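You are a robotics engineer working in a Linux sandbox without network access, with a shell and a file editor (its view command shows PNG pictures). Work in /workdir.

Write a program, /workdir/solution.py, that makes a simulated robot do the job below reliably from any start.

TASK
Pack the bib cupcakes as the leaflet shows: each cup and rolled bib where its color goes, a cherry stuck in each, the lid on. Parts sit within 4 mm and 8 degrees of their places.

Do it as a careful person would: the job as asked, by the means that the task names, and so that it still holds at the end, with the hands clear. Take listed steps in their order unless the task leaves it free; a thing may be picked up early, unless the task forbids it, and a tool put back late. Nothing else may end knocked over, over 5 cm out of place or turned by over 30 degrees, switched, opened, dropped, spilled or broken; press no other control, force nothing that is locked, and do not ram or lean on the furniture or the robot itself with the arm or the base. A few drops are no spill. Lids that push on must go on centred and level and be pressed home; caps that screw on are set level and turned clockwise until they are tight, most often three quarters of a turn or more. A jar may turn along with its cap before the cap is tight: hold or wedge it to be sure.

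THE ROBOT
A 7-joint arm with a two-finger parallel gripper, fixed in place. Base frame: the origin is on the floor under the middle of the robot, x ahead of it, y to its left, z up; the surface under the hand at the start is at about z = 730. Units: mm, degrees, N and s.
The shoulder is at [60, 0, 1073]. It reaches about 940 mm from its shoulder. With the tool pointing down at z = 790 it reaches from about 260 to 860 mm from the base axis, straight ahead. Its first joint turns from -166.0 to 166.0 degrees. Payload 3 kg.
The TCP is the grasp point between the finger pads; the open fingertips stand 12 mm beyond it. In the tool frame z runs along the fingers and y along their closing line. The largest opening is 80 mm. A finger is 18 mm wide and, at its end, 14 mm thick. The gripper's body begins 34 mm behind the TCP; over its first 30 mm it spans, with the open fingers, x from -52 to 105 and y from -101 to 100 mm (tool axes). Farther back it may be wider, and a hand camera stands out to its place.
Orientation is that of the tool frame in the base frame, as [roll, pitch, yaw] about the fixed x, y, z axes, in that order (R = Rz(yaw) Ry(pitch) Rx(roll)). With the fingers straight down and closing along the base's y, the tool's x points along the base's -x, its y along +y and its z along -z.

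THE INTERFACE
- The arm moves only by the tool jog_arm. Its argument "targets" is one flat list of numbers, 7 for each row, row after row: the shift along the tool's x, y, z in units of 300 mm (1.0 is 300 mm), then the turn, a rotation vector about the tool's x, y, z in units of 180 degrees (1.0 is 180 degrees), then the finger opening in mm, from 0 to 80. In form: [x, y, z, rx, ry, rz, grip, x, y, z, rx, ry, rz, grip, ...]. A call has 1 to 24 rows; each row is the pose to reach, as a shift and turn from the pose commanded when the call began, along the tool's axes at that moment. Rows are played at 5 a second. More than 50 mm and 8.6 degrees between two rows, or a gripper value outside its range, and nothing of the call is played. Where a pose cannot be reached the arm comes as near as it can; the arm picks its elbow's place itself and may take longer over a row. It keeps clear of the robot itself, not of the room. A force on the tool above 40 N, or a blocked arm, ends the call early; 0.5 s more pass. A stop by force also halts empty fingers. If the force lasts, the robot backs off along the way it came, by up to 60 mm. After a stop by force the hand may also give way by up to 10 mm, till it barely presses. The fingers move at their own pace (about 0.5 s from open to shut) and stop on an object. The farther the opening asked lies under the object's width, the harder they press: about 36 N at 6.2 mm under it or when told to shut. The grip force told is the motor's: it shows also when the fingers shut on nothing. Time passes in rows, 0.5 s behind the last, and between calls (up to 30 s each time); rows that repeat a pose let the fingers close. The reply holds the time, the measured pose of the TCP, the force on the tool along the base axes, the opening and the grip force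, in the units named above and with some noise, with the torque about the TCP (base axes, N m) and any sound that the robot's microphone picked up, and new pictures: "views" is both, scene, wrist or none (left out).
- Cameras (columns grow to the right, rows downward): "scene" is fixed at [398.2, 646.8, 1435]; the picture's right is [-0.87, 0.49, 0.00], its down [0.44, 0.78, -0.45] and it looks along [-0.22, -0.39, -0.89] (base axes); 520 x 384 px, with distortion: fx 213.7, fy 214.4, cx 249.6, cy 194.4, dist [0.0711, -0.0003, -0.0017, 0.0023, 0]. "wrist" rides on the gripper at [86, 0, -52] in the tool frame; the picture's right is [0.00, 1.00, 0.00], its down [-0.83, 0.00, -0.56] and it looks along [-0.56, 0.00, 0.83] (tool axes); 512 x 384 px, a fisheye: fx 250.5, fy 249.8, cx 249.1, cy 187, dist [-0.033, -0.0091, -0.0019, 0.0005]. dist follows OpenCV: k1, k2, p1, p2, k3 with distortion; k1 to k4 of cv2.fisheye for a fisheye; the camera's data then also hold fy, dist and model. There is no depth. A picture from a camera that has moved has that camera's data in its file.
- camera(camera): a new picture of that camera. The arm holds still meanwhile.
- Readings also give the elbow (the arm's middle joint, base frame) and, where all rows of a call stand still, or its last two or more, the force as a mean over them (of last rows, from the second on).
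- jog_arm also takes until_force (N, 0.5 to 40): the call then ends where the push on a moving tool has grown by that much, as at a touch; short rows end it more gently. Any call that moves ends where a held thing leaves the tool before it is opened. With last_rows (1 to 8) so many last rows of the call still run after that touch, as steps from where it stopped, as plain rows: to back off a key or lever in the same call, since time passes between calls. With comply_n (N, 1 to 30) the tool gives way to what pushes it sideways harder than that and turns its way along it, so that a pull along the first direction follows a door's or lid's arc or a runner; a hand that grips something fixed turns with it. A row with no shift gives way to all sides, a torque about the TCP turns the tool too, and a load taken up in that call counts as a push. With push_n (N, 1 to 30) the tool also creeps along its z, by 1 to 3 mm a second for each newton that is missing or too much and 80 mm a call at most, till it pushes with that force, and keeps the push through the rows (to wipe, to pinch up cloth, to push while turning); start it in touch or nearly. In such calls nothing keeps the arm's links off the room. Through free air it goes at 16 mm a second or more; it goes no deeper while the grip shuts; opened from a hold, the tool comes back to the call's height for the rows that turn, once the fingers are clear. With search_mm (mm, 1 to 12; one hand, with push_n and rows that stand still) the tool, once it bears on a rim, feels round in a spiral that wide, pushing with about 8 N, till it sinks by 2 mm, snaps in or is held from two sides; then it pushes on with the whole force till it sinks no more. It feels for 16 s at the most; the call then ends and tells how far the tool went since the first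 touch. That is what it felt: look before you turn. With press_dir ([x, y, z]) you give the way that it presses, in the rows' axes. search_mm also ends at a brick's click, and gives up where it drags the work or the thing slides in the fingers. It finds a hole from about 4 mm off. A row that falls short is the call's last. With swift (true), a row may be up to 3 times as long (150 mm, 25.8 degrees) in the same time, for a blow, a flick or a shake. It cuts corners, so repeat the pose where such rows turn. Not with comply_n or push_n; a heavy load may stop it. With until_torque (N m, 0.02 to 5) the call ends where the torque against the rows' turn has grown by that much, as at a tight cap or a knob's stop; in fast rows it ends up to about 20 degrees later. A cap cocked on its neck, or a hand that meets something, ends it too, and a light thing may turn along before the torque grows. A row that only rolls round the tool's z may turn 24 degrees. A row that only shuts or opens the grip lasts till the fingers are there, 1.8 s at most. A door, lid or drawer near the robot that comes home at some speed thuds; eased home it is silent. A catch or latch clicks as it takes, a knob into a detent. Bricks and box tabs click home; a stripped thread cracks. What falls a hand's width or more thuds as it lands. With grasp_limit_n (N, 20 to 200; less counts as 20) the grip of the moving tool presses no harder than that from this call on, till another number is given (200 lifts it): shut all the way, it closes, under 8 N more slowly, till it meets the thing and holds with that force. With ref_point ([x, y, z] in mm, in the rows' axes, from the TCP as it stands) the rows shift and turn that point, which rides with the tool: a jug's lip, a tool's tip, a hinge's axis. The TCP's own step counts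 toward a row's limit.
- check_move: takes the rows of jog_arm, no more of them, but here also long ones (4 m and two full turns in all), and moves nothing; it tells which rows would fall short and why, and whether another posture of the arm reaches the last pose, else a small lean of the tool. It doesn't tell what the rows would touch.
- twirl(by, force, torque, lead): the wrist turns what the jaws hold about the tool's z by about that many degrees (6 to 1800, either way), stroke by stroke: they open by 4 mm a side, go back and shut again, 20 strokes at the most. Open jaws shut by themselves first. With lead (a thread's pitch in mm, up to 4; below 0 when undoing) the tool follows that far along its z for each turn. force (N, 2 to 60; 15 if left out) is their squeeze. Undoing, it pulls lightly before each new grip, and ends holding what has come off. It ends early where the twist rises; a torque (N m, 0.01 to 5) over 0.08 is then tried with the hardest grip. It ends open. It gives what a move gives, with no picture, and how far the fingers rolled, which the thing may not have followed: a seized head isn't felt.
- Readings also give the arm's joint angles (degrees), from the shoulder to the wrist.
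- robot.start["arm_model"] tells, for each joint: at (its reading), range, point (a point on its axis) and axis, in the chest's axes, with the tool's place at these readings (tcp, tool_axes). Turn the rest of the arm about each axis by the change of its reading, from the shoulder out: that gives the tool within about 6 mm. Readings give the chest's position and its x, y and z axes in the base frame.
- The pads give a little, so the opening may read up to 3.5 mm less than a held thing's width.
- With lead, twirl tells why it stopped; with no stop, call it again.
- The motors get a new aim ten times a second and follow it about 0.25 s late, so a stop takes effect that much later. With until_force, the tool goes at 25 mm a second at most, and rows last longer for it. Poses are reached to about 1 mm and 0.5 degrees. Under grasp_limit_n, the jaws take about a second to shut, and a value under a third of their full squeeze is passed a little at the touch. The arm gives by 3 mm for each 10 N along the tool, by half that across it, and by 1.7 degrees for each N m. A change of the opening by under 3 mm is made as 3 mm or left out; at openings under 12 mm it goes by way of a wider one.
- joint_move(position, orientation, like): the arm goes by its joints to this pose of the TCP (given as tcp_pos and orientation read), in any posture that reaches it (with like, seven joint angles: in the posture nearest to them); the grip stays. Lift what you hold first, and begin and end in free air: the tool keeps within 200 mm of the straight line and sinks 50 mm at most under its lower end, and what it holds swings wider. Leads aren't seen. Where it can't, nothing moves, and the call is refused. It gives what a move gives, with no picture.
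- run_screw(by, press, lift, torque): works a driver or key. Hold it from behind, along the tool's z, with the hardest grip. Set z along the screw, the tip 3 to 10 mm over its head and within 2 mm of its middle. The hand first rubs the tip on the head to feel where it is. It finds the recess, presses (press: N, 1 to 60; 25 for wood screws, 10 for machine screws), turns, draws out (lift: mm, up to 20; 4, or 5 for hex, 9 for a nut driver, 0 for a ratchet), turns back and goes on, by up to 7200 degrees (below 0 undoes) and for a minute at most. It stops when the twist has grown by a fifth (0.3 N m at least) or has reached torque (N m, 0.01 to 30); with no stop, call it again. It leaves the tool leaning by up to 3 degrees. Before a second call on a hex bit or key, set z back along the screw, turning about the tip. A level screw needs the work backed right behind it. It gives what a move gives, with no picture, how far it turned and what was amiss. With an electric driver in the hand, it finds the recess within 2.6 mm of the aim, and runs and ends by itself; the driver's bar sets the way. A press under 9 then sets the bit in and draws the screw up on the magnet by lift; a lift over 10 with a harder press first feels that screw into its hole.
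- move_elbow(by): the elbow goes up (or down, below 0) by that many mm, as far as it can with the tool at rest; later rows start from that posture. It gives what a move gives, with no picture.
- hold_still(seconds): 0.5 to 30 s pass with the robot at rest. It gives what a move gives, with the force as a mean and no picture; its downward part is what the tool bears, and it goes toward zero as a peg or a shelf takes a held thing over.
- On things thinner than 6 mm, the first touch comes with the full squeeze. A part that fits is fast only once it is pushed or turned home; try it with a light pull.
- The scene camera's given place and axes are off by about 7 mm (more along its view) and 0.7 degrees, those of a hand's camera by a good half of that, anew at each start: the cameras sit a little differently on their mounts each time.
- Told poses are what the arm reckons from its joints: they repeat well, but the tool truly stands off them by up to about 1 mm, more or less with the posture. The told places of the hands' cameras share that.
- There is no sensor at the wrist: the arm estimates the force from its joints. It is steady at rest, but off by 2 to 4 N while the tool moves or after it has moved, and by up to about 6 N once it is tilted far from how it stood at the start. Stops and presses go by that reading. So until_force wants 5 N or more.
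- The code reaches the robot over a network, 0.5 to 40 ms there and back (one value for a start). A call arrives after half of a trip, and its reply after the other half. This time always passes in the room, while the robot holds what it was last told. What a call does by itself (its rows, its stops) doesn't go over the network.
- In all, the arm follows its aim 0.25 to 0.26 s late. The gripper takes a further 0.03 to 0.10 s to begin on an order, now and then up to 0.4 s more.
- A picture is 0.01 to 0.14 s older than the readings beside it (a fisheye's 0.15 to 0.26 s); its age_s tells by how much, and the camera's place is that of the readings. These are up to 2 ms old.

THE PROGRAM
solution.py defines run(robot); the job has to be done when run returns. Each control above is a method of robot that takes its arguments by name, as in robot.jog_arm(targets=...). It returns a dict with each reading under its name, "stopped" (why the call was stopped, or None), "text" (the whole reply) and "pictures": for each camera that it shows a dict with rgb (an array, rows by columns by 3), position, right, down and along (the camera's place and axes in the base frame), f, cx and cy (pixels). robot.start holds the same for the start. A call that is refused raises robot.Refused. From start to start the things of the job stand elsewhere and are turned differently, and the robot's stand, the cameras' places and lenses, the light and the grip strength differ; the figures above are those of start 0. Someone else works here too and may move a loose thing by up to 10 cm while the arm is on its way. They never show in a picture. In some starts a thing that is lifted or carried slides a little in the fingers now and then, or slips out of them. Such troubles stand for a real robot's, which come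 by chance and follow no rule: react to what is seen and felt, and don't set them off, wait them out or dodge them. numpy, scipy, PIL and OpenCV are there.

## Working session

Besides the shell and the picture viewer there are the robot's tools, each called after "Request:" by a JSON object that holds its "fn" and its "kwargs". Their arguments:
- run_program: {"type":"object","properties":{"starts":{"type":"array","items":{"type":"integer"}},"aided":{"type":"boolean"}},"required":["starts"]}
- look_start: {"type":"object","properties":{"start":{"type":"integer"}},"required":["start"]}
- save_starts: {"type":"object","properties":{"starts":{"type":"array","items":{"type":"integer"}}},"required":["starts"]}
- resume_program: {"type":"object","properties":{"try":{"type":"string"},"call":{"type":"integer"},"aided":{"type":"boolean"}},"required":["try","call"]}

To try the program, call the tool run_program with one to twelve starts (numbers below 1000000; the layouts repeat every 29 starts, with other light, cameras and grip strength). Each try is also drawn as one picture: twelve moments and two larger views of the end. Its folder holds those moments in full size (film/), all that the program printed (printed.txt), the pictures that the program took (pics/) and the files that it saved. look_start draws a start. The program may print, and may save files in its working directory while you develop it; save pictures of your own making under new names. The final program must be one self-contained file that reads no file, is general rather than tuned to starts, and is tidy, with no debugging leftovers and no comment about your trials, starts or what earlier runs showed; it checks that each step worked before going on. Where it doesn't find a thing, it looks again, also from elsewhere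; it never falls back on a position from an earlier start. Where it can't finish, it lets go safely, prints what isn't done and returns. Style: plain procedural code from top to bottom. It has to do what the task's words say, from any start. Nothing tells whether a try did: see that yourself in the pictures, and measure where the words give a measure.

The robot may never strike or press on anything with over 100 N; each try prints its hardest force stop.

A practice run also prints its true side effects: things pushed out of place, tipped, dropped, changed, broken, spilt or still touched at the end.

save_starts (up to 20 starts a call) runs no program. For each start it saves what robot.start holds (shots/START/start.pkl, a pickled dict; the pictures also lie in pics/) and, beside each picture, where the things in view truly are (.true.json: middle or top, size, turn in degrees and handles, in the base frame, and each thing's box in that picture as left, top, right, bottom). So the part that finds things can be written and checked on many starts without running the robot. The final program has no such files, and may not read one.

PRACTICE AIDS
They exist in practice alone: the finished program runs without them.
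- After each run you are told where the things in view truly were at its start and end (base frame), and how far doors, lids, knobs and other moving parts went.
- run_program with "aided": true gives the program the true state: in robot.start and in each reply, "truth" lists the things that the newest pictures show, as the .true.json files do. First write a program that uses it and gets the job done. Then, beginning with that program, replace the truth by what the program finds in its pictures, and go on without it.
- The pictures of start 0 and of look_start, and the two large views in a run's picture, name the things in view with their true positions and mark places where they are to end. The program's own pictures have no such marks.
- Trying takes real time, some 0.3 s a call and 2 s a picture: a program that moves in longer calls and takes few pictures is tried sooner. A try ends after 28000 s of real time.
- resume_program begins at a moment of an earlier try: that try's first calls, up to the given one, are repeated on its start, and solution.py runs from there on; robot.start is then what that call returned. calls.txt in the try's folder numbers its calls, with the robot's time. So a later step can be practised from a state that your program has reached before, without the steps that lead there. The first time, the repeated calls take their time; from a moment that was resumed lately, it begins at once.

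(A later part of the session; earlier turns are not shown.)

```bash
cd /workdir; sed -n 420,540p src/e_job.py; cat src/d_find.py | head -330
```

```text
def confirm(thing):
    """Make sure that a thing that was set down sits in its place; if not, it counts as loose again."""
    task = thing["packed"]
    if thing["kind"] != "cherry" and refit(thing, inspect(), 4) > 0.35 and sits(thing, task):
        return
    thing["packed"], S["lost"] = None, thing
    if thing["kind"] in ROUND:
        track_box(examine(thing))
    else:
        thing = find_flat(thing["kind"])
    if not sits(thing, task):
        raise Trouble("the %s is not in its place" % name(thing))
    thing["packed"], S["lost"] = task, None


def choose(task):
    """Find the thing that is to be packed next; after failures, another one."""
    kind, sort = task[0], task[:2]
    if kind not in ROUND:
        views = inspect()
        for thing in packed().values():
            seen = showing(thing, views) if thing["kind"] == "cherry" else None
            if seen is not None and seen < 0.4:
                confirm(thing)
        return S[kind] if S["lost"] is None else find_flat(kind)
    if S["lost"] is not None and abs(local(S["box"], S["lost"]["p"])[:2]).max() < 80 and S["failures"][task] % 6 < 4:
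        forget(S["lost"])
        thing = find_near(sort, S["lost"]["p"])
        if thing is not None:
            return thing
    found = read_tray(sort)
    number = S["failures"][task] // 3 % (len(found) + 1)
    if number == len(found) or (S["lost"] is not None and len(found) < missing(sort)):
        return find_fallen(sort, (S["lost"] or S["tray"])["p"])
    if kind == "cherry":
        return sorted(found, key=lambda thing: (lying(thing), -room_at(thing["p"], thing)))[number]
    return sorted(found, key=lambda thing: (not lying(thing), abs(size(thing["p"][:2]) - 620)))[number]


def pack(task):
    """One step of the leaflet: take a thing, set it in its place and check it."""
    kind = task[0]
    if S["load"] is None:
        thing = choose(task)
        if sits(thing, task):
            thing["packed"], S["lost"] = task, None
            return
        if kind in ROUND and lying(thing):
            thing = make_ready(thing, task)
        take(thing, RIGHTING[kind] if kind in ROUND and lying(thing) else HANDLING[kind]["tilts"], goals_of(task))
        if kind == "cherry":
            measure_load()
    bring(task)
    if kind == "lid":
        play([shifted(S["pose"], -UP * 6)], 1, until_force=12)
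    held = outside(tool_at(S["pose"]), S["load"])
    confirm(let_go(min(goals_of(task), key=lambda goal: abs(wrap(yaw(goal) - yaw(held)))), task))


def recover(task, failures):
    """After a step that failed: see whether the load is still held, get the hand clear and look round again."""
    if S["load"] is not None:
        set_grip(0)
        if not holding():
            S["lost"], S["load"] = outside(tool_at(S["pose"]), S["load"]), None
            if task[0] not in ROUND:
                keep(make(task[0], np.r_[middle_of(S["lost"])[:2], TABLE + 20], rz(yaw(S["lost"]))))
    elif task[0] not in ROUND and S["front"] and S["lost"] is None:
        S["lost"] = S[task[0]]
    if S["pose"][2] < TABLE + 150:
        play([shifted(S["pose"], UP * (TABLE + 150 - S["pose"][2]))], 20)
    if S["load"] is not None and failures % 2 == 0:
        put_back()
    if S["load"] is None and task[0] in ROUND and failures % 2 == 0:
        follow_up(under(task), inspect())
    if S["load"] is None and S["front"] and failures % 3 == 0:
        find_box()
        find_flat("lid")


def attempt(step, *details):
    """Carry out a step. Returns whether it worked."""
    try:
        step(*details)
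        return True
    except (Trouble, S["robot"].Refused) as trouble:
        print("Trouble: %s." % trouble)
        return False


def work_on(task):
    if not S["calibrated"]:
        calibrate(survey())
    if not S["front"]:
        find_front()
    pack(task)


def withdraw():
    if S["load"] is not None:
        put_back()
    S["opening"] = 80.0
    angle = bearing(S["pose"])
    if not travel([aimed(way(angle) * reach + UP * (TABLE + 260), angle + 30) for reach in (560, 480, 640)]):
        move([shifted(S["pose"], UP * 60)])


def run(robot):
    begin(robot)
    while open_tasks() and S["failures"][open_tasks()[0]] < 12:
        task = open_tasks()[0]
        if not attempt(work_on, task):
            S["failures"][task] += 1
            attempt(recover, task, S["failures"][task])
    attempt(withdraw)
    for kind, colour, place in open_tasks():
        print("Not done: the %s at %s in the box." % (name({"kind": kind, "colour": colour}), place))
    if not open_tasks():
        print("The box is packed.")

# ---------------------------------------------------------------- reading the pictures

def fan(angles, step):
    """Directions all round that stand off from straight down by these angles."""
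    return np.array([way(heading) * np.sin(angle) - UP * np.cos(angle) for angle in np.radians(angles)
                     for heading in np.linspace(0, 360, int(360 * np.sin(angle) / step) + 1, endpoint=False)])


def heart_marks(box, view):
    """For each wall that the picture shows well, by its quarter turns from the front: how clear a heart is on it."""
    marks, eye = {}, lens_of(view)[0]
    for quarter in range(4):
        wall = dict(box, R=box["R"] @ rz(90 * quarter))
        strip = world(wall, grid(range(-70, 71, 2), [-84.5], [8, 11, 14]))
        middle = world(wall, [0, -84.5, 11])
        if size(np.diff(project(view, np.array([middle - UP * 11, middle + UP * 11])), axis=0))[0] > 9 \
                and local(wall, eye)[1] < -110 and in_sight(view, strip, box).mean() > 0.95:
            warm = sample(shade(view, "warm"), project(view, strip)).reshape(-1, 3).mean(1)
            marks[quarter] = np.convolve(warm[30:41], np.ones(4) / 4, "valid").max() - np.median(warm)
    return marks


def legs_mark(insert, views):
    """Above 0 if the insert's folded legs, and so its tab, run along its x axis; below 0 if across."""
    total = weights = 1e-9
    for view, quarter in itertools.product(views, range(4)):
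        side = dict(insert, R=insert["R"] @ rz(90 * quarter))
        points = world(side, grid(range(-50, 51, 5), [-77.2], [8]))
        seen = in_sight(view, points, insert) & (local(side, lens_of(view)[0])[1] < -77)
        high = size(project(view, points + UP * 10) - project(view, points))
        weight = seen * np.maximum(high - 1.2, 0)
        total += (-1) ** quarter * weight @ (2 * sample(shade(view, "yellow"), project(view, points)) - 1)
        weights += weight.sum()
    return total / weights


def showing(thing, views):
    """The share of a cup, bib or cherry that shows its colour where it is thought to be; None if it is out of sight."""
    spread = grid([-1, 0, 1], [-1, 0, 1], [0])
    points = world(thing, {"cup": spread * 12 + UP * 36, "bib": spread * 10 + UP * 48, "cherry": spread * 3}[thing["kind"]])
    values = np.concatenate([sample(shade(view, thing["colour"]), project(view, points))[in_sight(view, points, thing)]
                             for view in views])
    return values.mean() if len(values) > 4 else None


def aim_stick(cherry, views, directions):
    """Turn a cherry so that its stick points in that one of the directions where the pictures show it best."""
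    marks, run = 0, np.r_[12:34, 36:42]
    for view in views:
        points = cherry["p"] + run[:, None, None] * directions
        side = 4.5 * unit(np.cross(directions, lens_of(view)[0] - cherry["p"]))
        on, left, right = (sample(shade(view, "wood"), project(view, points + s * side)) for s in (0, 1, -1))
        marks += np.where(run < STICK, 1 / 22, -1 / 12) @ ((on - (left + right) / 2) * sample(view["open"], project(view, points)))
    cherry["R"] = align(-UP, directions[marks.argmax()])
    return marks.max() / len(views)


def floor_at(p):
    """Height of the surface that a loose thing at this place rests on."""
    return TRAY_FLOOR if (abs(local(S["tray"], p)[:2]) < [130, 185]).all() else TABLE


def refit(thing, views, reach=8.0):
    """Fit a thing that rests where it is thought to, within what its support allows."""
    spread = {"tray": [5, 5, 0.01, 0.01, 0.01, 3], "insert": [9, 9, 1, 1, 1, 5], "lid": [9, 9, 0.2, 0.2, 0.2, 5],
              "cherry": [5, 5, 0.01, 0.01, 0.01, 3]}.get(thing["kind"], [9, 9, 0.01, 0.01, 0.01, 5])
    thing["share"] = fit(thing, views, spread, reach)
    return thing["share"]


def posed(thing, middle, heading, angle):
    """A copy of a round thing with its middle at a place and its axis leaning by an angle towards a heading."""
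    R = rz(heading) @ turn([0, angle, 0])
    return dict(thing, R=R, p=middle - R[:, 2] * MIDDLE[thing["kind"]])


def rested(thing):
    """A copy of a round thing, raised or lowered until it touches the tray or the table."""
    angle = np.radians(lean(thing))
    height = max(r * np.sin(angle) - z * np.cos(angle) for r, z in PROFILES[thing["kind"]])
    return dict(thing, p=np.r_[thing["p"][:2], floor_at(middle_of(thing)) + height])


def find_loose(kind, colour, count, views, middle, extent):
    """The cups or bibs of a colour that the pictures show standing or lying outside the box."""
    found = []
    for thing in search(make(kind, np.r_[middle[:2], TRAY_FLOOR], colour=colour), views, extent, count=count + 3, apart=40):
        if thing["score"] > 0.4 and min(abs(local(S[key], thing["p"])[:2]).max() for key in ("box", "lid")) > 100:
            upright = [rested(dict(thing, p=thing["p"] + shift)) for shift in (0, *(9 * way(a) for a in (0, 120, 240)))]
            best = max(upright, key=lambda each: refit(each, views, 12))
            if best["share"] < 0.7 and len(found) < count:
                lying = [rested(posed(thing, middle_of(thing), heading, 81)) for heading in range(0, 360, 30)]
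                best = max([best] + lying, key=lambda each: refit(each, views, 12) - 0.12 * (lean(each) > 45))
            if best["share"] > 0.35 and all(size(middle_of(best) - middle_of(other)) > 35 for other in found):
                found.append(best)
    return sorted(found, key=lambda thing: -thing["score"] - thing["share"])[:count]


def blocks():
    """Where the balls of the cherries are when they stand straight in their blocks."""
    return world(S["tray"], [[x, y, 39.5] for x, y in HOLDERS])


def find_cherries(count, views, middle, extent):
    """The cherries that stand in their blocks or lie about, from pictures that were taken from different places."""
    found, views = [], [dict(view, open=view["open"].copy()) for view in views]
    for view in views:
        cover(view, world(S["box"], grid([-80, 80], [-80, 80], [BOX_TOP, 80])), 0)
    for place in blocks():
        cherry = search(make("cherry", place, colour="red"), views, 5)[0]
        if min([1] + [s for s in (showing(cherry, [view]) for view in views) if s is not None]) > 0.5 and cherry["score"] > 0.5:
            found.append(cherry)
    for cherry in found:
        for view in views:
            cover(view, world(cherry, corners("cherry")[:24] * 0.8), 1)
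    lying = search(make("cherry", np.r_[middle[:2], TRAY_FLOOR + BALL - 2], colour="red"), views, extent, count=12, apart=14)
    for cherry in lying:
        if cherry["score"] > 0.4 and all(distance(S[key], cherry["p"]) > 12 for key in ("box", "lid", "leaflet")):
            cherry["p"][2] = floor_at(cherry["p"]) + BALL
            if refit(cherry, views, 5) > 0.15:
                aim_stick(cherry, views, fan([78], 4))
                found.append(cherry)
    return found[:count]


# ---------------------------------------------------------------- looking round

def overlook(p, height, ahead=0.27, turns=(0, 35, -35, 70)):
    """Poses from which the camera sees a place well, the best first."""
    poses = [aimed(p, bearing(p) + angle, tilt) for angle in turns for tilt in (0, -10, 10, -20, 20, 30)]
    return [shifted(pose, axes(pose) @ [ahead * height, 0, -height]) for pose in poses]


def visit(poses):
    """A picture from the first of these poses that the arm gets to, as a list: empty if it gets to none."""
    if not travel(poses):
        return []
    square_up()
    view = look()
    if S["load"] is not None and S["load"]["kind"] != "lid":
        cover(view, shell(outside(view["tool"], S["load"])))
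    return [view]


def keep(thing):
    """Enter the only thing of its kind."""
    S["things"] = [other for other in S["things"] if other["kind"] != thing["kind"]] + [thing]
    S[thing["kind"]] = thing


def forget(thing):
    S["things"] = [other for other in S["things"] if other is not thing]


def glance(angle):
    return visit([aimed(way(angle) * 450 + UP * 1060, angle)])


def find_large(kind, views):
    """The best match for the tray, insert, lid or leaflet round the box."""
    box = S["box"]["p"]
    if kind == "leaflet":
        model = make(kind, box + way(bearing(box)) * 220, turn([58, 0, 0]))
        return search(model, views, 220, bearing(box) - 90 + np.arange(-45, 46, 3))[0]
    if kind == "tray":
        return search(make(kind, box), views, 500, range(0, 360, 4))[0]
    return search(make(kind, box + UP * 5), views, 560, range(0, 90, 4))[0]


def survey():
    """Look over the table from high up until the box and what stands round it are found."""
    start = bearing(S["pose"])
    angles, views, boxes, wanted = [], [], [], [start]
    while wanted and len(angles) < 10:
        angles.append(wanted[0])
        views += glance(wanted[0])
        balance(views)
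        boxes += search(make("box", way(wanted[0]) * 650 + UP * TABLE), views[-1:], 520, range(0, 90, 5))
        box = max(boxes, key=lambda thing: thing["score"])
        wanted = [bearing(box["p"]) + angle for angle in (0, -27, 27) if box["score"] > 0.7]
        wanted += [start + angle for angle in (45, -45) if box["score"] < 0.85]
        wanted = [angle for angle in wanted if min(abs(angle - np.array(angles))) > 10]
    keep(search(make("box", box["p"]), views, 60, range(0, 90, 2))[0])
    for kind, least in ("tray", 1.0), ("insert", 0.5), ("lid", 0.45), ("leaflet", 0.85):
        thing = find_large(kind, views)
        for angle in -50, 50:
            if thing["score"] < least:
                views += glance(bearing(box["p"]) + angle)
                thing = find_large(kind, views)
        if thing["score"] < least and kind != "leaflet":
            raise Trouble("the %s was not found" % kind)
        keep(thing)
    outline = np.vstack([shell(S[kind]) for kind in ("box", "tray", "insert", "lid")] + [S["leaflet"]["p"], UP])
    S["area"] = cv2.convexHull(outline[:, :2].astype(np.float32))
    return views


def calibrate(far):
    """Measure how the hand's camera sits on its mount, from pictures of the insert from all round."""
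    insert, near = S["insert"], []
    for angle, tilt in (-90, -25), (0, 0), (90, 0):
        heading = bearing(insert["p"]) + angle
        near += visit([aimed(insert["p"] + UP * up + way(heading) * tilt / 2.5, heading + more, tilt)
                       for more in (0, -20, 20) for up in (115, 140, 165)])
    fit(insert, far + near, [20, 20, 10, 3, 3, 10], 12, lens=True)
    fit(insert, far + near, [20, 20, 10, 3, 3, 10], 4, lens=True, pads=True)
    if len(near) < 2 or min(fit(dict(insert), [view], [0.01] * 6, 1.2) for view in near) < 0.7:
        S["lens"] = np.zeros(6)
        raise Trouble("the pictures of the insert do not agree")
    S["calibrated"] = True
    if legs_mark(insert, far + near) < 0:
        insert["R"] = insert["R"] @ rz(90)
    for kind, turns in ("box", range(-6, 7)), ("tray", range(-6, 7)), ("lid", range(-6, 7)), ("leaflet", range(-6, 7, 2)):
        keep(search(S[kind], far, 25, turns)[0])
    refit(S["lid"], far + near, 6)


def move_box(box):
    """Enter the box's new place; what is packed goes with it."""
    for thing in S["things"]:
        if thing.get("packed"):
            thing.update(outside(box, inside(S["box"], thing)))
    S["box"].update(box)


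def track_box(views, reach=6.0):
    """Measure the box again where it was. Returns whether it is there."""
    box = dict(S["box"])
    found = bool(views) and refit(box, views, reach) > 0.4
    if found:
        move_box(box)
    return found


def follow_up(thing, views):
    """Measure a thing again that may have shifted a little. Returns whether the pictures show it well enough."""
    again = dict(thing)
    found = bool(views) and fit(again, views, [2, 2, 0.01, 0.01, 0.01, 1], 3.5) > 0.6
    if found:
        thing.update(again)
    return found


def find_box():
    """Look for the box round its last place, from more and more sides."""
    old, views = dict(S["box"]), []
    for aside in 0, 170, -170:
        views += visit(overlook(old["p"] + way(bearing(old["p"]) + 90) * aside, 280))
        move_box(search(old, views, 160, range(-44, 45, 2))[0] if views else old)
        if S["box"].get("score", 0) > 0.7 and track_box(views):
            return
    move_box(old)
    raise Trouble("the box was not found")


def find_front():
    """Look at the walls of the box until the heart shows, and turn the box's frame to that wall."""
    box, plain = S["box"], []
    for quarter in sorted(range(4), key=lambda q: abs(wrap(yaw(box) + 90 * q + 60 - bearing(box["p"])))):
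        heading = yaw(box) + 90 * quarter + 90
        views = visit([aimed(box["p"] + UP * 120 - way(heading) * back, heading, tilt)
                       for back, tilt in ((70, 0), (70, -12), (55, -12), (55, -25), (30, -25))])
        if views and not track_box(views, 10):
            find_box()
            raise Trouble("the box has moved")
        mark = heart_marks(box, views[0]).get(quarter) if views else None
        if mark is not None and mark > 0.12:
            break
        if mark is not None and mark < 0.05:
            plain.append(quarter)
    else:
        if len(plain) != 3:
            raise Trouble("the heart on the box was not found")
        quarter = 6 - sum(plain)
    box["R"] = box["R"] @ rz(90 * quarter)
    S["front"] = True


def find_flat(kind):
    """Look for the insert or the lid round its last place, where it may lie askew on something."""
    old, views = S[kind], []
    place = np.r_[old["p"][:2], TABLE]
    for aside in 0, 150, -150:
        views += visit(overlook(place + way(bearing(place) + 90) * aside, 270))
        if len(views) > 1:
            starts = [search(make(kind, place + UP * z), views, 220, range(0, 90, 3))[0] for z in (5, 22, 40)]
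            thing, level = dict(max(starts, key=lambda start: start["score"])), starts[0]
            for reach in 14, 6:
                thing["share"] = fit(thing, views, [10, 10, 10, 8, 8, 5], reach)
            if refit(level, views) > thing["share"] - 0.1:
                thing = level
            if thing["score"] > 0.35 and thing["share"] > 0.55:
                if kind == "insert" and legs_mark(thing, views) < 0:
                    thing["R"] = thing["R"] @ rz(90)
                keep(thing)
                return thing
    raise Trouble("the %s was not found" % kind)


def sort_of(thing):
    return thing["kind"], thing["colour"]


def missing(sort):
    """How many things of a kind and colour are not packed yet."""
    return sum(task[:2] == sort for task in open_tasks())


def read_tray(sort):
    """Look over the tray afresh and enter what is on it. Returns the loose things of one kind and colour."""
    views, found = [], []
    for angle, ahead, height in (0, 0.27, 225), (70, 0.1, 215), (-45, 0.27, 260), (140, 0.2, 300):
        views += visit(overlook(S["tray"]["p"] + UP * 5, height, ahead, [angle, angle * 0.7 + 15]))
        if len(views) < (2 if sort[0] == "cherry" else 1):
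            continue
        tray = search(S["tray"], views, 130, range(-30, 31, 2))[0]
        if tray["score"] > 1 and refit(tray, views) > 0.3:
            keep(tray)
        S["things"] = [thing for thing in S["things"] if thing["kind"] not in ROUND or thing.get("packed")]
        middle, complete = S["tray"]["p"], True
        for other in [("bib", bib) for _, _, bib in PLAN] + [("cup", "brown"), ("cup", "white")]:
            found = find_loose(*other, missing(other), views, middle, 290) if missing(other) else []
            complete &= len(found) == missing(other) and all(lean(thing) < 45 for thing in found)
            S["things"] += found
        if sort[0] == "cherry":
            S["things"] += find_cherries(missing(sort), views, middle, 290)
        else:
            S["things"] += [make("cherry", place, colour="red") for place in blocks()]
        found = [thing for thing in S["things"] if sort_of(thing) == sort and not thing.get("packed")]
```

```bash
cd /workdir; sed -n 330,429p src/d_find.py; cat src/c_see.py
```

```text
        found = [thing for thing in S["things"] if sort_of(thing) == sort and not thing.get("packed")]
        if found and (complete or len(views) > 1):
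            break
    return found


def views_round(p, height, ahead=0.0):
    """Pictures of a place from two sides."""
    S["opening"] = 80.0
    views = visit(overlook(p, height, ahead, [np.clip(S["pose"][3] - bearing(p), -40, 130), 45, 0]))
    first = S["pose"][3] - bearing(p)
    side = 1 if first < 45 else -1
    return views + visit(overlook(p, height, ahead, [first + side * angle for angle in (100, 70, -70, 45)]))


def examine(thing):
    """Find a round thing's place and attitude afresh from two sides, whatever it rests on. Returns the pictures."""
    middle, kind = middle_of(thing), thing["kind"]
    views = views_round(middle, 75 if kind == "cherry" else 110)
    if len(views) < 2:
        raise Trouble("no way to look at the %s" % name(thing))
    if kind == "cherry":
        best = max((search(dict(thing, p=middle + UP * z, R=np.eye(3)), views, 20)[0] for z in range(-12, 13, 3)),
                   key=lambda each: each["score"])
        fit(best, views, [4, 4, 4, 0.01, 0.01, 0.01], 4)
        best["mark"] = aim_stick(best, views, fan(range(36, 111, 4), 4))
        if best["mark"] < 0.6:
            best["R"] = np.eye(3)
    else:
        same = dict(thing)
        starts = [posed(thing, middle, heading, angle) for angle, step in ((0, 360), (40, 60), (81, 30))
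                  for heading in range(0, 360, step)]
        for start, reach in itertools.product(starts, (12, 4)):
            start["share"] = fit(start, views, [8, 8, 8, 12, 12, 12], reach, make("frame", middle_of(start)))
        best = max(starts, key=lambda start: start["share"])
        if refit(same, views) > best["share"] - 0.12:
            best = same
    if best["score"] < 0.7 if kind == "cherry" else best["share"] < 0.5:
        raise Trouble("the %s is not where it was" % name(thing))
    thing.update(best)
    return views


def spots_near(sort, place):
    """Where two pictures of a place seem to show a round thing: on the table, on the tray or in the box."""
    views = views_round(place, 240, 0.2)
    for view, thing in itertools.product(views, S["things"]):
        if sort_of(thing) == sort:
            cover(view, shell(thing), 1)
    low, step, high = (6, 8, 72) if sort[0] == "cherry" else (-2, 12, 50)
    areas = [(place + UP * low, 240)]
    if size(S["box"]["p"] - place) < 260:
        areas += [(np.r_[S["box"]["p"][:2], TRAY_FLOOR + z], 85) for z in range(low + step, high, step)]
    spots = [spot for middle, extent in areas if views
             for spot in search(make(sort[0], middle, colour=sort[1]), views, extent, count=4)
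             if spot["score"] > 0.35 and min(distance(S[key], middle_of(spot)) for key in ("box", "lid", "leaflet")) > 3]
    spots.sort(key=lambda spot: -spot["score"])
    return [spot for i, spot in enumerate(spots) if all(size(spot["p"] - other["p"]) > 35 for other in spots[:i])]


def find_near(sort, place):
    """Look for a round thing near a place. Returns None if it is not there."""
    for thing in spots_near(sort, np.r_[place[:2], TRAY_FLOOR])[:3]:
        S["things"].append(thing)
        try:
            examine(thing)
            return thing
        except Trouble:
            forget(thing)
    return None


def find_fallen(sort, place):
    """Look for a round thing near a place, and then farther and farther from it."""
    others = [way(bearing(S["box"]["p"]) + angle) * reach + UP * place[2]
              for reach, angles in ((430, (-80, -40, 0, 40, 80)), (760, (-65, -39, -13, 13, 39, 65))) for angle in angles]
    others = [p for p in others if over_work(p) and size(p - place) > 120]
    for middle in [place] + sorted(others, key=lambda p: size(p - place)):
        thing = find_near(sort, middle)
        if thing is not None:
            return thing
    raise Trouble("no %s was found" % name(make(sort[0], place, colour=sort[1])))


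def measure_stick(cherry):
    """Find which way the stick of a lying cherry points, from both of its sides."""
    planes = []
    for angles in (90, 60, 120), (-90, -60, -120), (0,), (180,):
        headings = [bearing(cherry["R"][:, 2]) + angle - bearing(cherry["p"]) for angle in angles]
        for view in visit(overlook(cherry["p"], 70, 0, headings)) if len(planes) < 2 else []:
            cherry["p"] = search(dict(cherry, R=np.eye(3)), [view], 12)[0]["p"]
            refit(cherry, [view], 3)
            if aim_stick(cherry, [view], fan([78], 4)) < 0.2 or fit(cherry, [view], [5, 5, 0.01, 3, 3, 3], 2) < 0.5:
                raise Trouble("the cherry is not where it was")
            planes.append(unit(np.cross(lens_of(view)[0] - cherry["p"], cherry["R"][:, 2])))
    if len(planes) == 2 and size(np.cross(*planes)) > 0.3:
        axis = unit(np.cross(*planes))
        cherry["R"] = align(UP, axis * np.sign(axis @ cherry["R"][:, 2]))
    if 70 < lean(cherry) < 85 and abs(rested(cherry)["p"][2] - cherry["p"][2]) < 3:
        cherry.update(rested(posed(cherry, cherry["p"], bearing(cherry["R"][:, 2]), 78)))

# ---------------------------------------------------------------- pictures

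# Colours against the white table, as log(red / green) and log(blue / green): the pale and the strong end of each,
# the spread round that line, and the range of log brightness.
COLOURS = {
    "white": ((0.0, 0.0), (0.035, -0.07), 0.03, (-2.4, 1)), "slate": ((-0.035, 0.09), (-0.055, 0.125), 0.027, (-2, 0)),
    "blue": ((-0.15, 0.2), (-0.27, 0.33), 0.04, (-2, 0)), "green": ((-0.22, -0.09), (-0.35, -0.15), 0.05, (-2, 0)),
    "mint": ((-0.09, -0.03), (-0.14, -0.05), 0.03, (-2, 0)), "yellow": ((0.1, -0.46), (0.22, -0.85), 0.05, (-2, 0.2)),
    "pink": ((0.22, 0.05), (0.48, 0.03), 0.05, (-1.6, 0.2)), "red": ((0.75, 0.15), (1.3, 0.25), 0.13, (-2.5, 0)),
    "brown": ((0.13, -0.03), (0.42, -0.29), 0.055, (-4, -1.3)), "wood": ((0.13, -0.19), (0.2, -0.34), 0.04, (-1.9, 0.2)),
}


def lens_of(view):
    """Place and axes of the camera, with the measured error of its mount."""
    return view["p"] + view["R"] @ S["lens"][:3], view["R"] @ turn(S["lens"][3:])


def bend(view, angle):
    k = view["dist"]
    return angle * (1 + k[0] * angle ** 2 + k[1] * angle ** 4 + k[2] * angle ** 6 + k[3] * angle ** 8)


def project(view, points):
    p, R = lens_of(view)
    q = (points - p) @ R
    out = size(q[..., :2]) + 1e-9
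    return view["c"] + view["f"] * q[..., :2] * (bend(view, np.minimum(np.arctan2(out, q[..., 2]), 1.5)) / out)[..., None]


def ray(view, pixel):
    q = (np.asarray(pixel, float) - view["c"]) / view["f"]
    angles = np.linspace(0, 1.5, 600)
    angle = np.interp(size(q), bend(view, angles), angles)
    return lens_of(view)[1] @ np.r_[unit(q) * np.sin(angle), np.cos(angle)]


def sample(image, pixels):
    """Values of an image at these places; 0 outside of it."""
    flat = pixels.reshape(-1, 2).astype(np.float32)
    padded = np.zeros((-(-max(len(flat), 1) // 512) * 512, 2), np.float32)
    padded[:len(flat)] = flat
    values = cv2.remap(image, padded.reshape(-1, 512, 2), None, cv2.INTER_LINEAR)
    return values.reshape(-1, *image.shape[2:])[:len(flat)].reshape(pixels.shape[:-1] + image.shape[2:])


def open_part(view):
    """The part of the picture that the hand does not cover."""
    height, width = view["rgb"].shape[:2]
    mask = np.zeros((height, width), np.uint8)
    cv2.circle(mask, (width // 2, height // 2), width // 2 - 6, 1, -1)
    mask[[0, 1, -2, -1]] = 0
    y = np.linspace(-110, 110, 23)
    body = project(view, world(view["tool"], np.c_[0 * y + 23, y, 0 * y - 33]))
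    cv2.fillPoly(mask, [np.vstack([body, [[body[-1, 0], 999], [body[0, 0], 999]]]).round().astype(np.int32)], 0)
    pad = 1.0 if S["calibrated"] else 6.0
    outline = [(TIPS, 0, 14.2), (-6, 0, 15), (-20, 2, 28), (-36, 2, 40)]
    for side in -1, 1:
        for pair in zip(outline, outline[1:]):
            points = np.vstack([grid([-9 - pad, 9 + pad], side * (view["width"] / 2 + np.array([inner - pad, outer + pad])),
                                     [z + pad]) for z, inner, outer in pair])
            hull = cv2.convexHull(project(view, world(view["tool"], points)).round().astype(np.int32))
            cv2.fillConvexPoly(mask, hull, 0)
    return mask.astype(np.float32)


def view_of(picture):
    view = {"rgb": cv2.GaussianBlur(picture["rgb"].astype(np.float32), (0, 0), 0.7),
            "p": np.array(picture["position"]), "R": np.array([picture[k] for k in ("right", "down", "along")]).T,
            "f": np.array([picture["f"], picture["fy"]]), "c": np.array([picture["cx"], picture["cy"]]),
            "dist": picture["dist"], "tool": tool_at(S["pose"]), "width": S["width"]}
    view["open"] = open_part(view)
    return view


def cover(view, points, grow=3):
    """Leave the part of the picture that these points span out of account."""
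    hull = cv2.convexHull(project(view, points).round().astype(np.int32))
    cv2.fillConvexPoly(view["open"], hull, 0)
    cv2.polylines(view["open"], [hull], True, 0, 2 * grow + 1)


def look():
    time.sleep(0.4)     # pictures come late: this one is to show the arm at rest
    return view_of(S["robot"].camera(camera="wrist")["pictures"]["wrist"])


def tones(rgb):
    log = np.log(rgb + 6)
    return np.stack([log[..., 0] - log[..., 1], log[..., 2] - log[..., 1], np.log(rgb.mean(-1) + 6)], -1)


def balance(views):
    """Take the bright table as white."""
    pixels = np.vstack([view["rgb"][view["open"] > 0] for view in views])
    bright = pixels[pixels.mean(1) >= np.percentile(pixels.mean(1), 60)]
    unclipped = bright[bright.max(1) <= max(245, np.percentile(bright.max(1), 20))]
    S["white"] = np.r_[np.median(tones(unclipped), 0)[:2], np.median(tones(bright)[:, 2])].astype(np.float32)


def shade(view, colour):
    """How much each pixel looks like a colour, from 0 to 1. "light" is the log brightness, "busy" marks its edges."""
    if "light" not in view:
        tone, odds = tones(cv2.GaussianBlur(view["rgb"], (0, 0), 0.6)) - S["white"], {}
        for key, (pale, strong, spread, (dark, bright)) in COLOURS.items():
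            d, span = tone[..., :2] - np.float32(pale), np.float32(strong) - np.float32(pale)
            off = size(d - np.clip(d @ span / (span @ span), 0, 1)[..., None] * span) / spread
            off = np.hypot(off, (tone[..., 2] - np.clip(tone[..., 2], dark, bright)) / 0.15)
            odds[key] = np.exp(-0.5 * off ** 1.5)
        total = sum(odds.values()) + 0.01
        view.update({key: value / total for key, value in odds.items()}, light=np.log(view["rgb"].mean(-1) + 6))
        view["busy"] = np.minimum(np.hypot(*np.gradient(tone[..., 2])) / 0.04, 1)
        view["rosy"], view["warm"] = view["red"] + view["pink"], np.ascontiguousarray(tone[..., 0])
    return view[colour]


# ---------------------------------------------------------------- fitting the edges of a thing

PROFILES = {"cup": [(20.8, 0), (26.8, 38)],
            "bib": [(18.2, 0.8), (24.1, 41.5), (19.1, 50), (12, 54.2), (5, 55.9)],
            "cherry": [(BALL * np.cos(a), BALL * np.sin(a)) for a in np.radians(np.arange(-85, 90, 10))]}


def line(a, b, outward, colour, count):
    """Edge points from a to b: places, directions along and across the edge, and the colour on the inner side."""
    a, b = np.array(a, float), np.array(b, float)
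    points = a + (b - a) * ((np.arange(count) + 0.5) / count)[:, None]
    return points, np.tile(unit(b - a), (count, 1)), np.tile(np.array(outward, float), (count, 1)), colour


def ring(middle, radius, sign, colour, count):
    across = np.array([way(a) for a in np.arange(count) * 360 / count])
    return middle + radius * across, np.cross(UP, across), sign * across, colour


def four_times(parts):
    return [(*(a @ rz(angle).T for a in part[:3]), part[3]) for angle in range(0, 360, 90) for part in parts]


def silhouette(kind, eye, colour, count):
    points = np.vstack([ring(UP * z, r, 1, colour, 48)[0] for r, z in PROFILES[kind]])
    middle = points.mean(0)
    q = (points - eye) @ align(UP, middle - eye)
    hull = points[cv2.convexHull((100 * q[:, :2] / q[:, 2:]).astype(np.float32), returnPoints=False)[:, 0]]
    hull = np.vstack([hull, hull[:1]])
    run = np.r_[0, np.cumsum(size(np.diff(unit(hull - eye), axis=0)))]
    points = np.stack([np.interp(np.arange(count) * run[-1] / count, run, hull[:, i]) for i in range(3)], -1)
    rays = unit(points - eye)
    along = unit(np.roll(rays, 1, 0) - np.roll(rays, -1, 0))
    across = np.cross(along, rays)
    return points, along, across * np.sign((across * (points - middle)).sum()), colour


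def edges(thing, eye):
    """The edges of a thing in its own frame, as seen from a place in that frame."""
    kind = thing["kind"]
    if kind == "tool":
        return [line((9, s * 48.9, -4), (9, s * 48.9, 8), (0, -s, 0), "light", 12) for s in (-1, 1)] + \
               [line((9, s * 41, 9.1), (9, s * 48, 9.1), (0, 0, -1), "light", 12) for s in (-1, 1)]
    if kind == "insert":
        return four_times([line((-74, -77.2, PLATE), (74, -77.2, PLATE), (0, -1, 0), "yellow", 30),
                           ring(np.array([40.5, 40.5, PLATE]), 26.1, -1, "yellow", 40)])
    if kind == "box":
        return four_times([line((-76, -77.9, BOX_TOP), (76, -77.9, BOX_TOP), (0, 1, 0), "light", 24),
                           line((-79, -81, BOX_TOP), (79, -81, BOX_TOP), (0, -1, 0), "light", 24),
                           line((-82, -84.5, 0), (82, -84.5, 0), (0, -1, -1), "pink", 24)])
    if kind == "tray":
        sides = four_times([line((-9, -11.2, 0), (9, -11.2, 0), (0, -1, 0), "wood", 6)])
        return [(points + (x, y, 20), *rest) for x, y in HOLDERS for points, *rest in sides]
    if kind == "lid":
        return four_times([line((s * 5.9, -40, 78), (s * 5.9, -82, 78), (s, 0, 0), "red", 16) for s in (-1, 1)]
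                          + [line((s * 5.9, -84, 6), (s * 5.9, -84, 66), (s, 0, 0), "warm", 8) for s in (-1, 1)])
    funnel = ring(UP * 55.5, 4.5, -1, "light", 48)
    if kind == "bib" and thing.get("packed"):
        return [funnel]     # its outline lies too near the rim of its cup
    parts = [silhouette(kind, eye, thing["colour"], 36 if kind == "cherry" else 90)]
    if kind == "bib" and between(eye - UP * 55.5, UP) < 66:
        parts.append(funnel)
    if thing["colour"] == "white" and between(eye - UP * 38, UP) < 60:
        parts += [ring(UP * 38, 25.3, -1, "light", 60), ring(UP * 38, 27.2, 1, "light", 40)]
    if kind == "cherry":
        side = unit(np.cross(UP, eye))
        parts += [line(s * side * 1.55 - UP * (BALL + 2), s * side * 1.55 - UP * (STICK - 1), s * side, "wood", 12)
                  for s in (-1, 1)]
        out = unit(np.cross(side, eye + UP * STICK))
        tip = 1.6 * out * np.sign(-out[2]) - UP * (STICK - 1.6)
        parts.append(line(tip - 0.4 * side, tip + 0.4 * side, -UP, "wood", 8))
    return parts


def hidden(thing, points, eye, inset):
    """Which points a thing hides from the eye."""
    start, step = local(thing, points), (eye - points) @ thing["R"] + 1e-9
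    covered = np.zeros(len(points), bool)
    for middle, half in SOLIDS[thing["kind"]]:
        o, half = start - middle, np.array(half) - inset
        if len(half) == 2:
            a, b, c = (step[:, :2] ** 2).sum(1), (o * step)[:, :2].sum(1), (o[:, :2] ** 2).sum(1) - half[0] ** 2
            root = np.sqrt(np.maximum(b * b - a * c, 0))
            one = np.c_[(-b - root) / a, (-half[1] - o[:, 2]) / step[:, 2]]
            two = np.c_[(-b + root) / a, (half[1] - o[:, 2]) / step[:, 2]]
        else:
            one, two = (-half - o) / step, (half - o) / step
        covered |= np.maximum(np.minimum(one, two).max(1), 0) < np.minimum(np.maximum(one, two).min(1), 1)
    return covered


def in_sight(view, points, thing):
    eye = lens_of(view)[0]
    seen = sample(view["open"], project(view, points)) > 0.99
    for other in S["things"]:
        itself = other["kind"] == thing["kind"] and size(middle_of(other) - middle_of(thing)) < 35
        if not itself and other["kind"] not in ("lid", "leaflet") and seen.any():
            seen &= ~hidden(other, points + 1.5 * unit(eye - points), eye, 0.0)
    return seen


def find_edges(view, thing, reach):
    """Search across each visible edge point. Gives points, image normals, pixel offsets (nan for none), pixels per mm."""
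    eye = lens_of(view)[0]
    parts = edges(thing, local(thing, eye))
    points = world(thing, np.vstack([part[0] for part in parts]))
    along, across = (np.vstack([part[i] for part in parts]) @ thing["R"].T for i in (1, 2))
    colours = np.concatenate([[part[3]] * len(part[0]) for part in parts])
    own = thing is view["tool"]
    seen = in_sight(view, points, thing) | own
    if thing["kind"] in ("box", "insert"):
        seen &= ~hidden(thing, points, eye, 0.3)
    if thing["kind"] in ("insert", "tray"):
        seen &= (across * unit(eye - points)).sum(1) < 0.1
    if thing["kind"] == "cherry":
        seen &= (colours == "red") | (size(np.cross(thing["p"] - points, unit(eye - points))) > BALL + 0.5)
    points, along, across, colours = points[seen], along[seen], across[seen], colours[seen]
    pixels = project(view, points)
    normal = unit(project(view, points + 0.1 * along) - pixels)[:, ::-1] * [1, -1]
    normal *= np.sign((normal * (project(view, points + 0.1 * across) - pixels)).sum(1))[:, None]
    scale = view["f"][0] / size(points - eye)
    if not len(points):
        return points, normal, scale, scale
    limit = np.maximum(reach * scale, 1.6)
    s = np.arange(-int(2 * limit.max()) - 6, int(2 * limit.max()) + 7) / 2
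    where = pixels[:, None] + normal[:, None] * s[:, None]
    free = (sample(view["open"], where) > 0.99) | own
    rgb = sample(view["rgb"], where)
    change = size(np.roll(rgb, 1, 1) - np.roll(rgb, -1, 1))
    match = np.zeros(change.shape)
    for colour in set(colours):
        value = sample(shade(view, colour), where[colours == colour])
        if colour in ("light", "warm"):
            match[colours == colour] = np.clip(12 * (np.roll(value, 2, 1) - np.roll(value, -2, 1)), 0, 1)
        else:
            match[colours == colour] = np.roll(value, 4, 1) - np.roll(value, -4, 1)
    if thing["kind"] in ROUND and reach < 4.5:
        shaded = (local(thing, points)[:, 2] < 36) & (colours != "wood")
        match = np.maximum(match, 0.4 * (change > 5) * shaded[:, None])
    before, after = np.roll(change, 1, 1), np.roll(change, -1, 1)
    good = (change >= before) & (change >= after) & (change > 3) & (match > 0.3) & (abs(s) <= limit[:, None]) \
        & np.roll(free, 3, 1) & np.roll(free, -3, 1)
    score = good * match * np.sqrt(change) * (1.3 - abs(s) / limit[:, None])
    best = np.arange(len(points)), score.argmax(1)
    offset = s[best[1]] + 0.25 * (before - after)[best] / np.minimum((before + after - 2 * change)[best], -1e-6)
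    return points, normal, np.where(score[best] > 0, offset, np.nan), scale


def fit(thing, views, spread, reach=8.0, frame=None, lens=False, pads=False):
    """Move a thing until its edges match the pictures. Returns the share of the visible edge points that match.

    spread is how far it may be off along and about the axes of the frame, by default level ones through its place.
    With lens, the camera's mount is fitted too; with pads, the open fingers help with that.
    """
    prior = 1 / np.r_[spread, [8, 8, 8, 1, 1, 1] if lens else []] ** 2
    total, share = np.zeros(len(prior)), 0.0
    for near in np.geomspace(reach, 1.2, 7).tolist() + [1.2] * 2:
        rows, misses, weights, matched = [], [], [], []
        pivot, R = (frame["p"], frame["R"]) if frame else (thing["p"], np.eye(3))
        for view, shape in [(v, thing) for v in views] + [(v, v["tool"]) for v in views if pads]:
            points, normal, offset, scale = find_edges(view, shape, near)
            matched += list(abs(offset) < np.maximum(1.0 * scale, 0.8))
            points, normal, offset, scale = (a[np.isfinite(offset)] for a in (points, normal, offset, scale))
            pixels, columns = project(view, points), []
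            for step in list(R.T) + [np.cross(axis, points - pivot) * np.pi / 180 for axis in R.T]:
                columns.append(project(view, points + 0.01 * step * (shape is thing)) - pixels)
            for step in np.eye(6) if lens else []:
                S["lens"] += 0.01 * step
                columns.append(project(view, points) - pixels)
                S["lens"] -= 0.01 * step
            rows.append((np.array(columns) * normal).sum(-1).T * 100)
            misses.append(offset)
            weights.append((1 if shape is thing else 3) / (1 + (offset / np.maximum(0.35 * near * scale, 0.5)) ** 2))
        rows, misses, weights = np.vstack(rows), np.concatenate(misses), np.concatenate(weights)
        if len(misses) < 8:
            return 0.0
        change = np.linalg.solve(rows.T * weights @ rows + np.diag(prior), rows.T * weights @ misses - prior * total)
        total += change
        thing["p"] = pivot + R @ change[:3] + turn(R @ change[3:6]) @ (thing["p"] - pivot)
        thing["R"] = turn(R @ change[3:6]) @ thing["R"]
        if lens:
            S["lens"] += change[6:]
        share = np.sum(matched) / max(len(matched), 20)
    return share


# ---------------------------------------------------------------- searching for things

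def probes(thing):
    """Where a thing shows which colour: colour, weight and points, each from the thing's place."""
    kind = thing["kind"]
    if kind == "leaflet":
        def face(x, up):
            return grid(x, up, [0]) @ thing["R"].T
        return [("rosy", 0.5, face(range(107, 190, 10), [73])), ("rosy", 0.4, face([147], [35, 55, 91, 111])),
                ("rosy", -0.6, face([125, 170], [55, 91])), ("rosy", 0.2, face([-50, 49], [91])),
                ("yellow", 0.5, face([-75, -52, -30], [212])), ("busy", 0.2, face([-160, -140], [55, 73]))]
    if kind == "tray":
        inner, outer = (np.vstack([grid([-x, x], range(-160, 161, 40), [10]), grid(range(-100, 101, 40), [-y, y], [10])])
                        for x, y in ((124, 179), (138, 193)))
        return [("slate", 1, inner), ("slate", -0.7, outer), ("slate", 0.5, grid([-60, 0, 60], [-120, -40, 40, 100], [10])),
                ("wood", 0.6, np.vstack([grid([x - 5, x + 5], [y - 5, y + 5], [15]) for x, y in HOLDERS]))]
    if kind in ("box", "insert", "lid"):
        side = np.linspace(-70, 70, 8)
        parts = {"box": [("pink", 1.2, grid(side, [84], [11])), ("pink", -1.2, grid(side, [104], [11])),
                         ("pink", -1.2, grid([0, 40], [40], [11])), ("busy", 0.6, grid(side, [79.5], [BOX_TOP]))],
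                 "insert": [("yellow", 1, np.vstack([grid(side, [72], [PLATE]), grid([0], [25, 50], [PLATE])])),
                            ("yellow", -1, grid([30, 50], [30, 50], [PLATE])),
                            ("yellow", -0.5, grid(side, [88], [PLATE]))],
                 "lid": [("red", 1, grid([0], range(10, 81, 10), [78])), ("red", 0.3, grid([0], [85], [30, 60])),
                         ("red", -1, grid([-18, 18], [45, 70], [78]))]}[kind]
        return [(colour, weight, np.vstack([points @ rz(a).T for a in range(0, 360, 90)]))
                for colour, weight, points in parts]
    pitch = 4 if kind == "cherry" else 9
    shape = make(kind, [0, 0, 0], thing["R"])
    height = 0 if kind == "cherry" else shell(shape)[:, 2].mean().round()
    flat = grid(pitch * np.arange(-9, 10), pitch * np.arange(-9, 10), [height])
    solid = np.vstack([flat + UP * z for z in ((-12, 0, 12) if pitch == 9 else (0,))])
    gap = distance(shape, flat)
    parts = [(thing["colour"], 1, solid[distance(shape, solid) < -2.5]),
             (thing["colour"], -1, flat[(gap > 0.8 * pitch) & (gap < 1.8 * pitch)])]
    if thing["colour"] == "white":
        parts.append(("busy", 0.5, world(shape, ring(UP * 38, 26.5, 1, None, 16)[0]).round() // 6 * 6 + 3))
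    return parts


def search(model, views, extent, yaws=(0,), count=1, apart=30):
    """The best places for a thing within an extent of its place, at its height, with their scores."""
    pitch = 2.0 if model["kind"] == "cherry" else 3.0
    parts = probes(model)
    own = yaw(model) if model["kind"] in ("box", "insert", "lid", "tray") else 0
    margin = int(max(size(part[2][:, :2]).max() for part in parts) / pitch) + 2
    inner = int(extent / pitch)
    ticks = pitch * np.arange(-inner - margin, inner + margin + 1)
    plane = np.stack([*np.meshgrid(ticks, ticks, indexing="ij"), np.zeros((len(ticks),) * 2)], -1) + model["p"]
    scores = np.zeros((len(yaws), 2 * inner + 1, 2 * inner + 1), np.float32)
    for z in {z for part in parts for z in part[2][:, 2]}:
        pixels = [project(view, plane + UP * z) for view in views]
        weights = [sample(view["open"], q) * (300 / size(plane - view["p"])) ** 3 for view, q in zip(views, pixels)]
        for colour, weight, points in parts:
            if z in points[:, 2]:
                seen = sum(w * sample(shade(view, colour), q) for view, q, w in zip(views, pixels, weights))
                seen = cv2.GaussianBlur((seen / (sum(weights) + 1e-3)).astype(np.float32), (0, 0), 0.8)
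                seen *= weight / len(points)
                for score, angle in zip(scores, yaws):
                    for i, j in (points[points[:, 2] == z] @ rz(own + angle).T / pitch).round().astype(int)[:, :2] + margin:
                        score += seen[i:i + len(score), j:j + len(score)]
    plane, best, found = plane[margin:-margin, margin:-margin], scores.max(0), []
    for _ in range(count):
        i, j = np.unravel_index(best.argmax(), best.shape)
        found.append(dict(model, p=plane[i, j], R=rz(yaws[scores[:, i, j].argmax()]) @ model["R"], score=best[i, j]))
        best[size(plane - plane[i, j]) < apart] = -9
    return found
```

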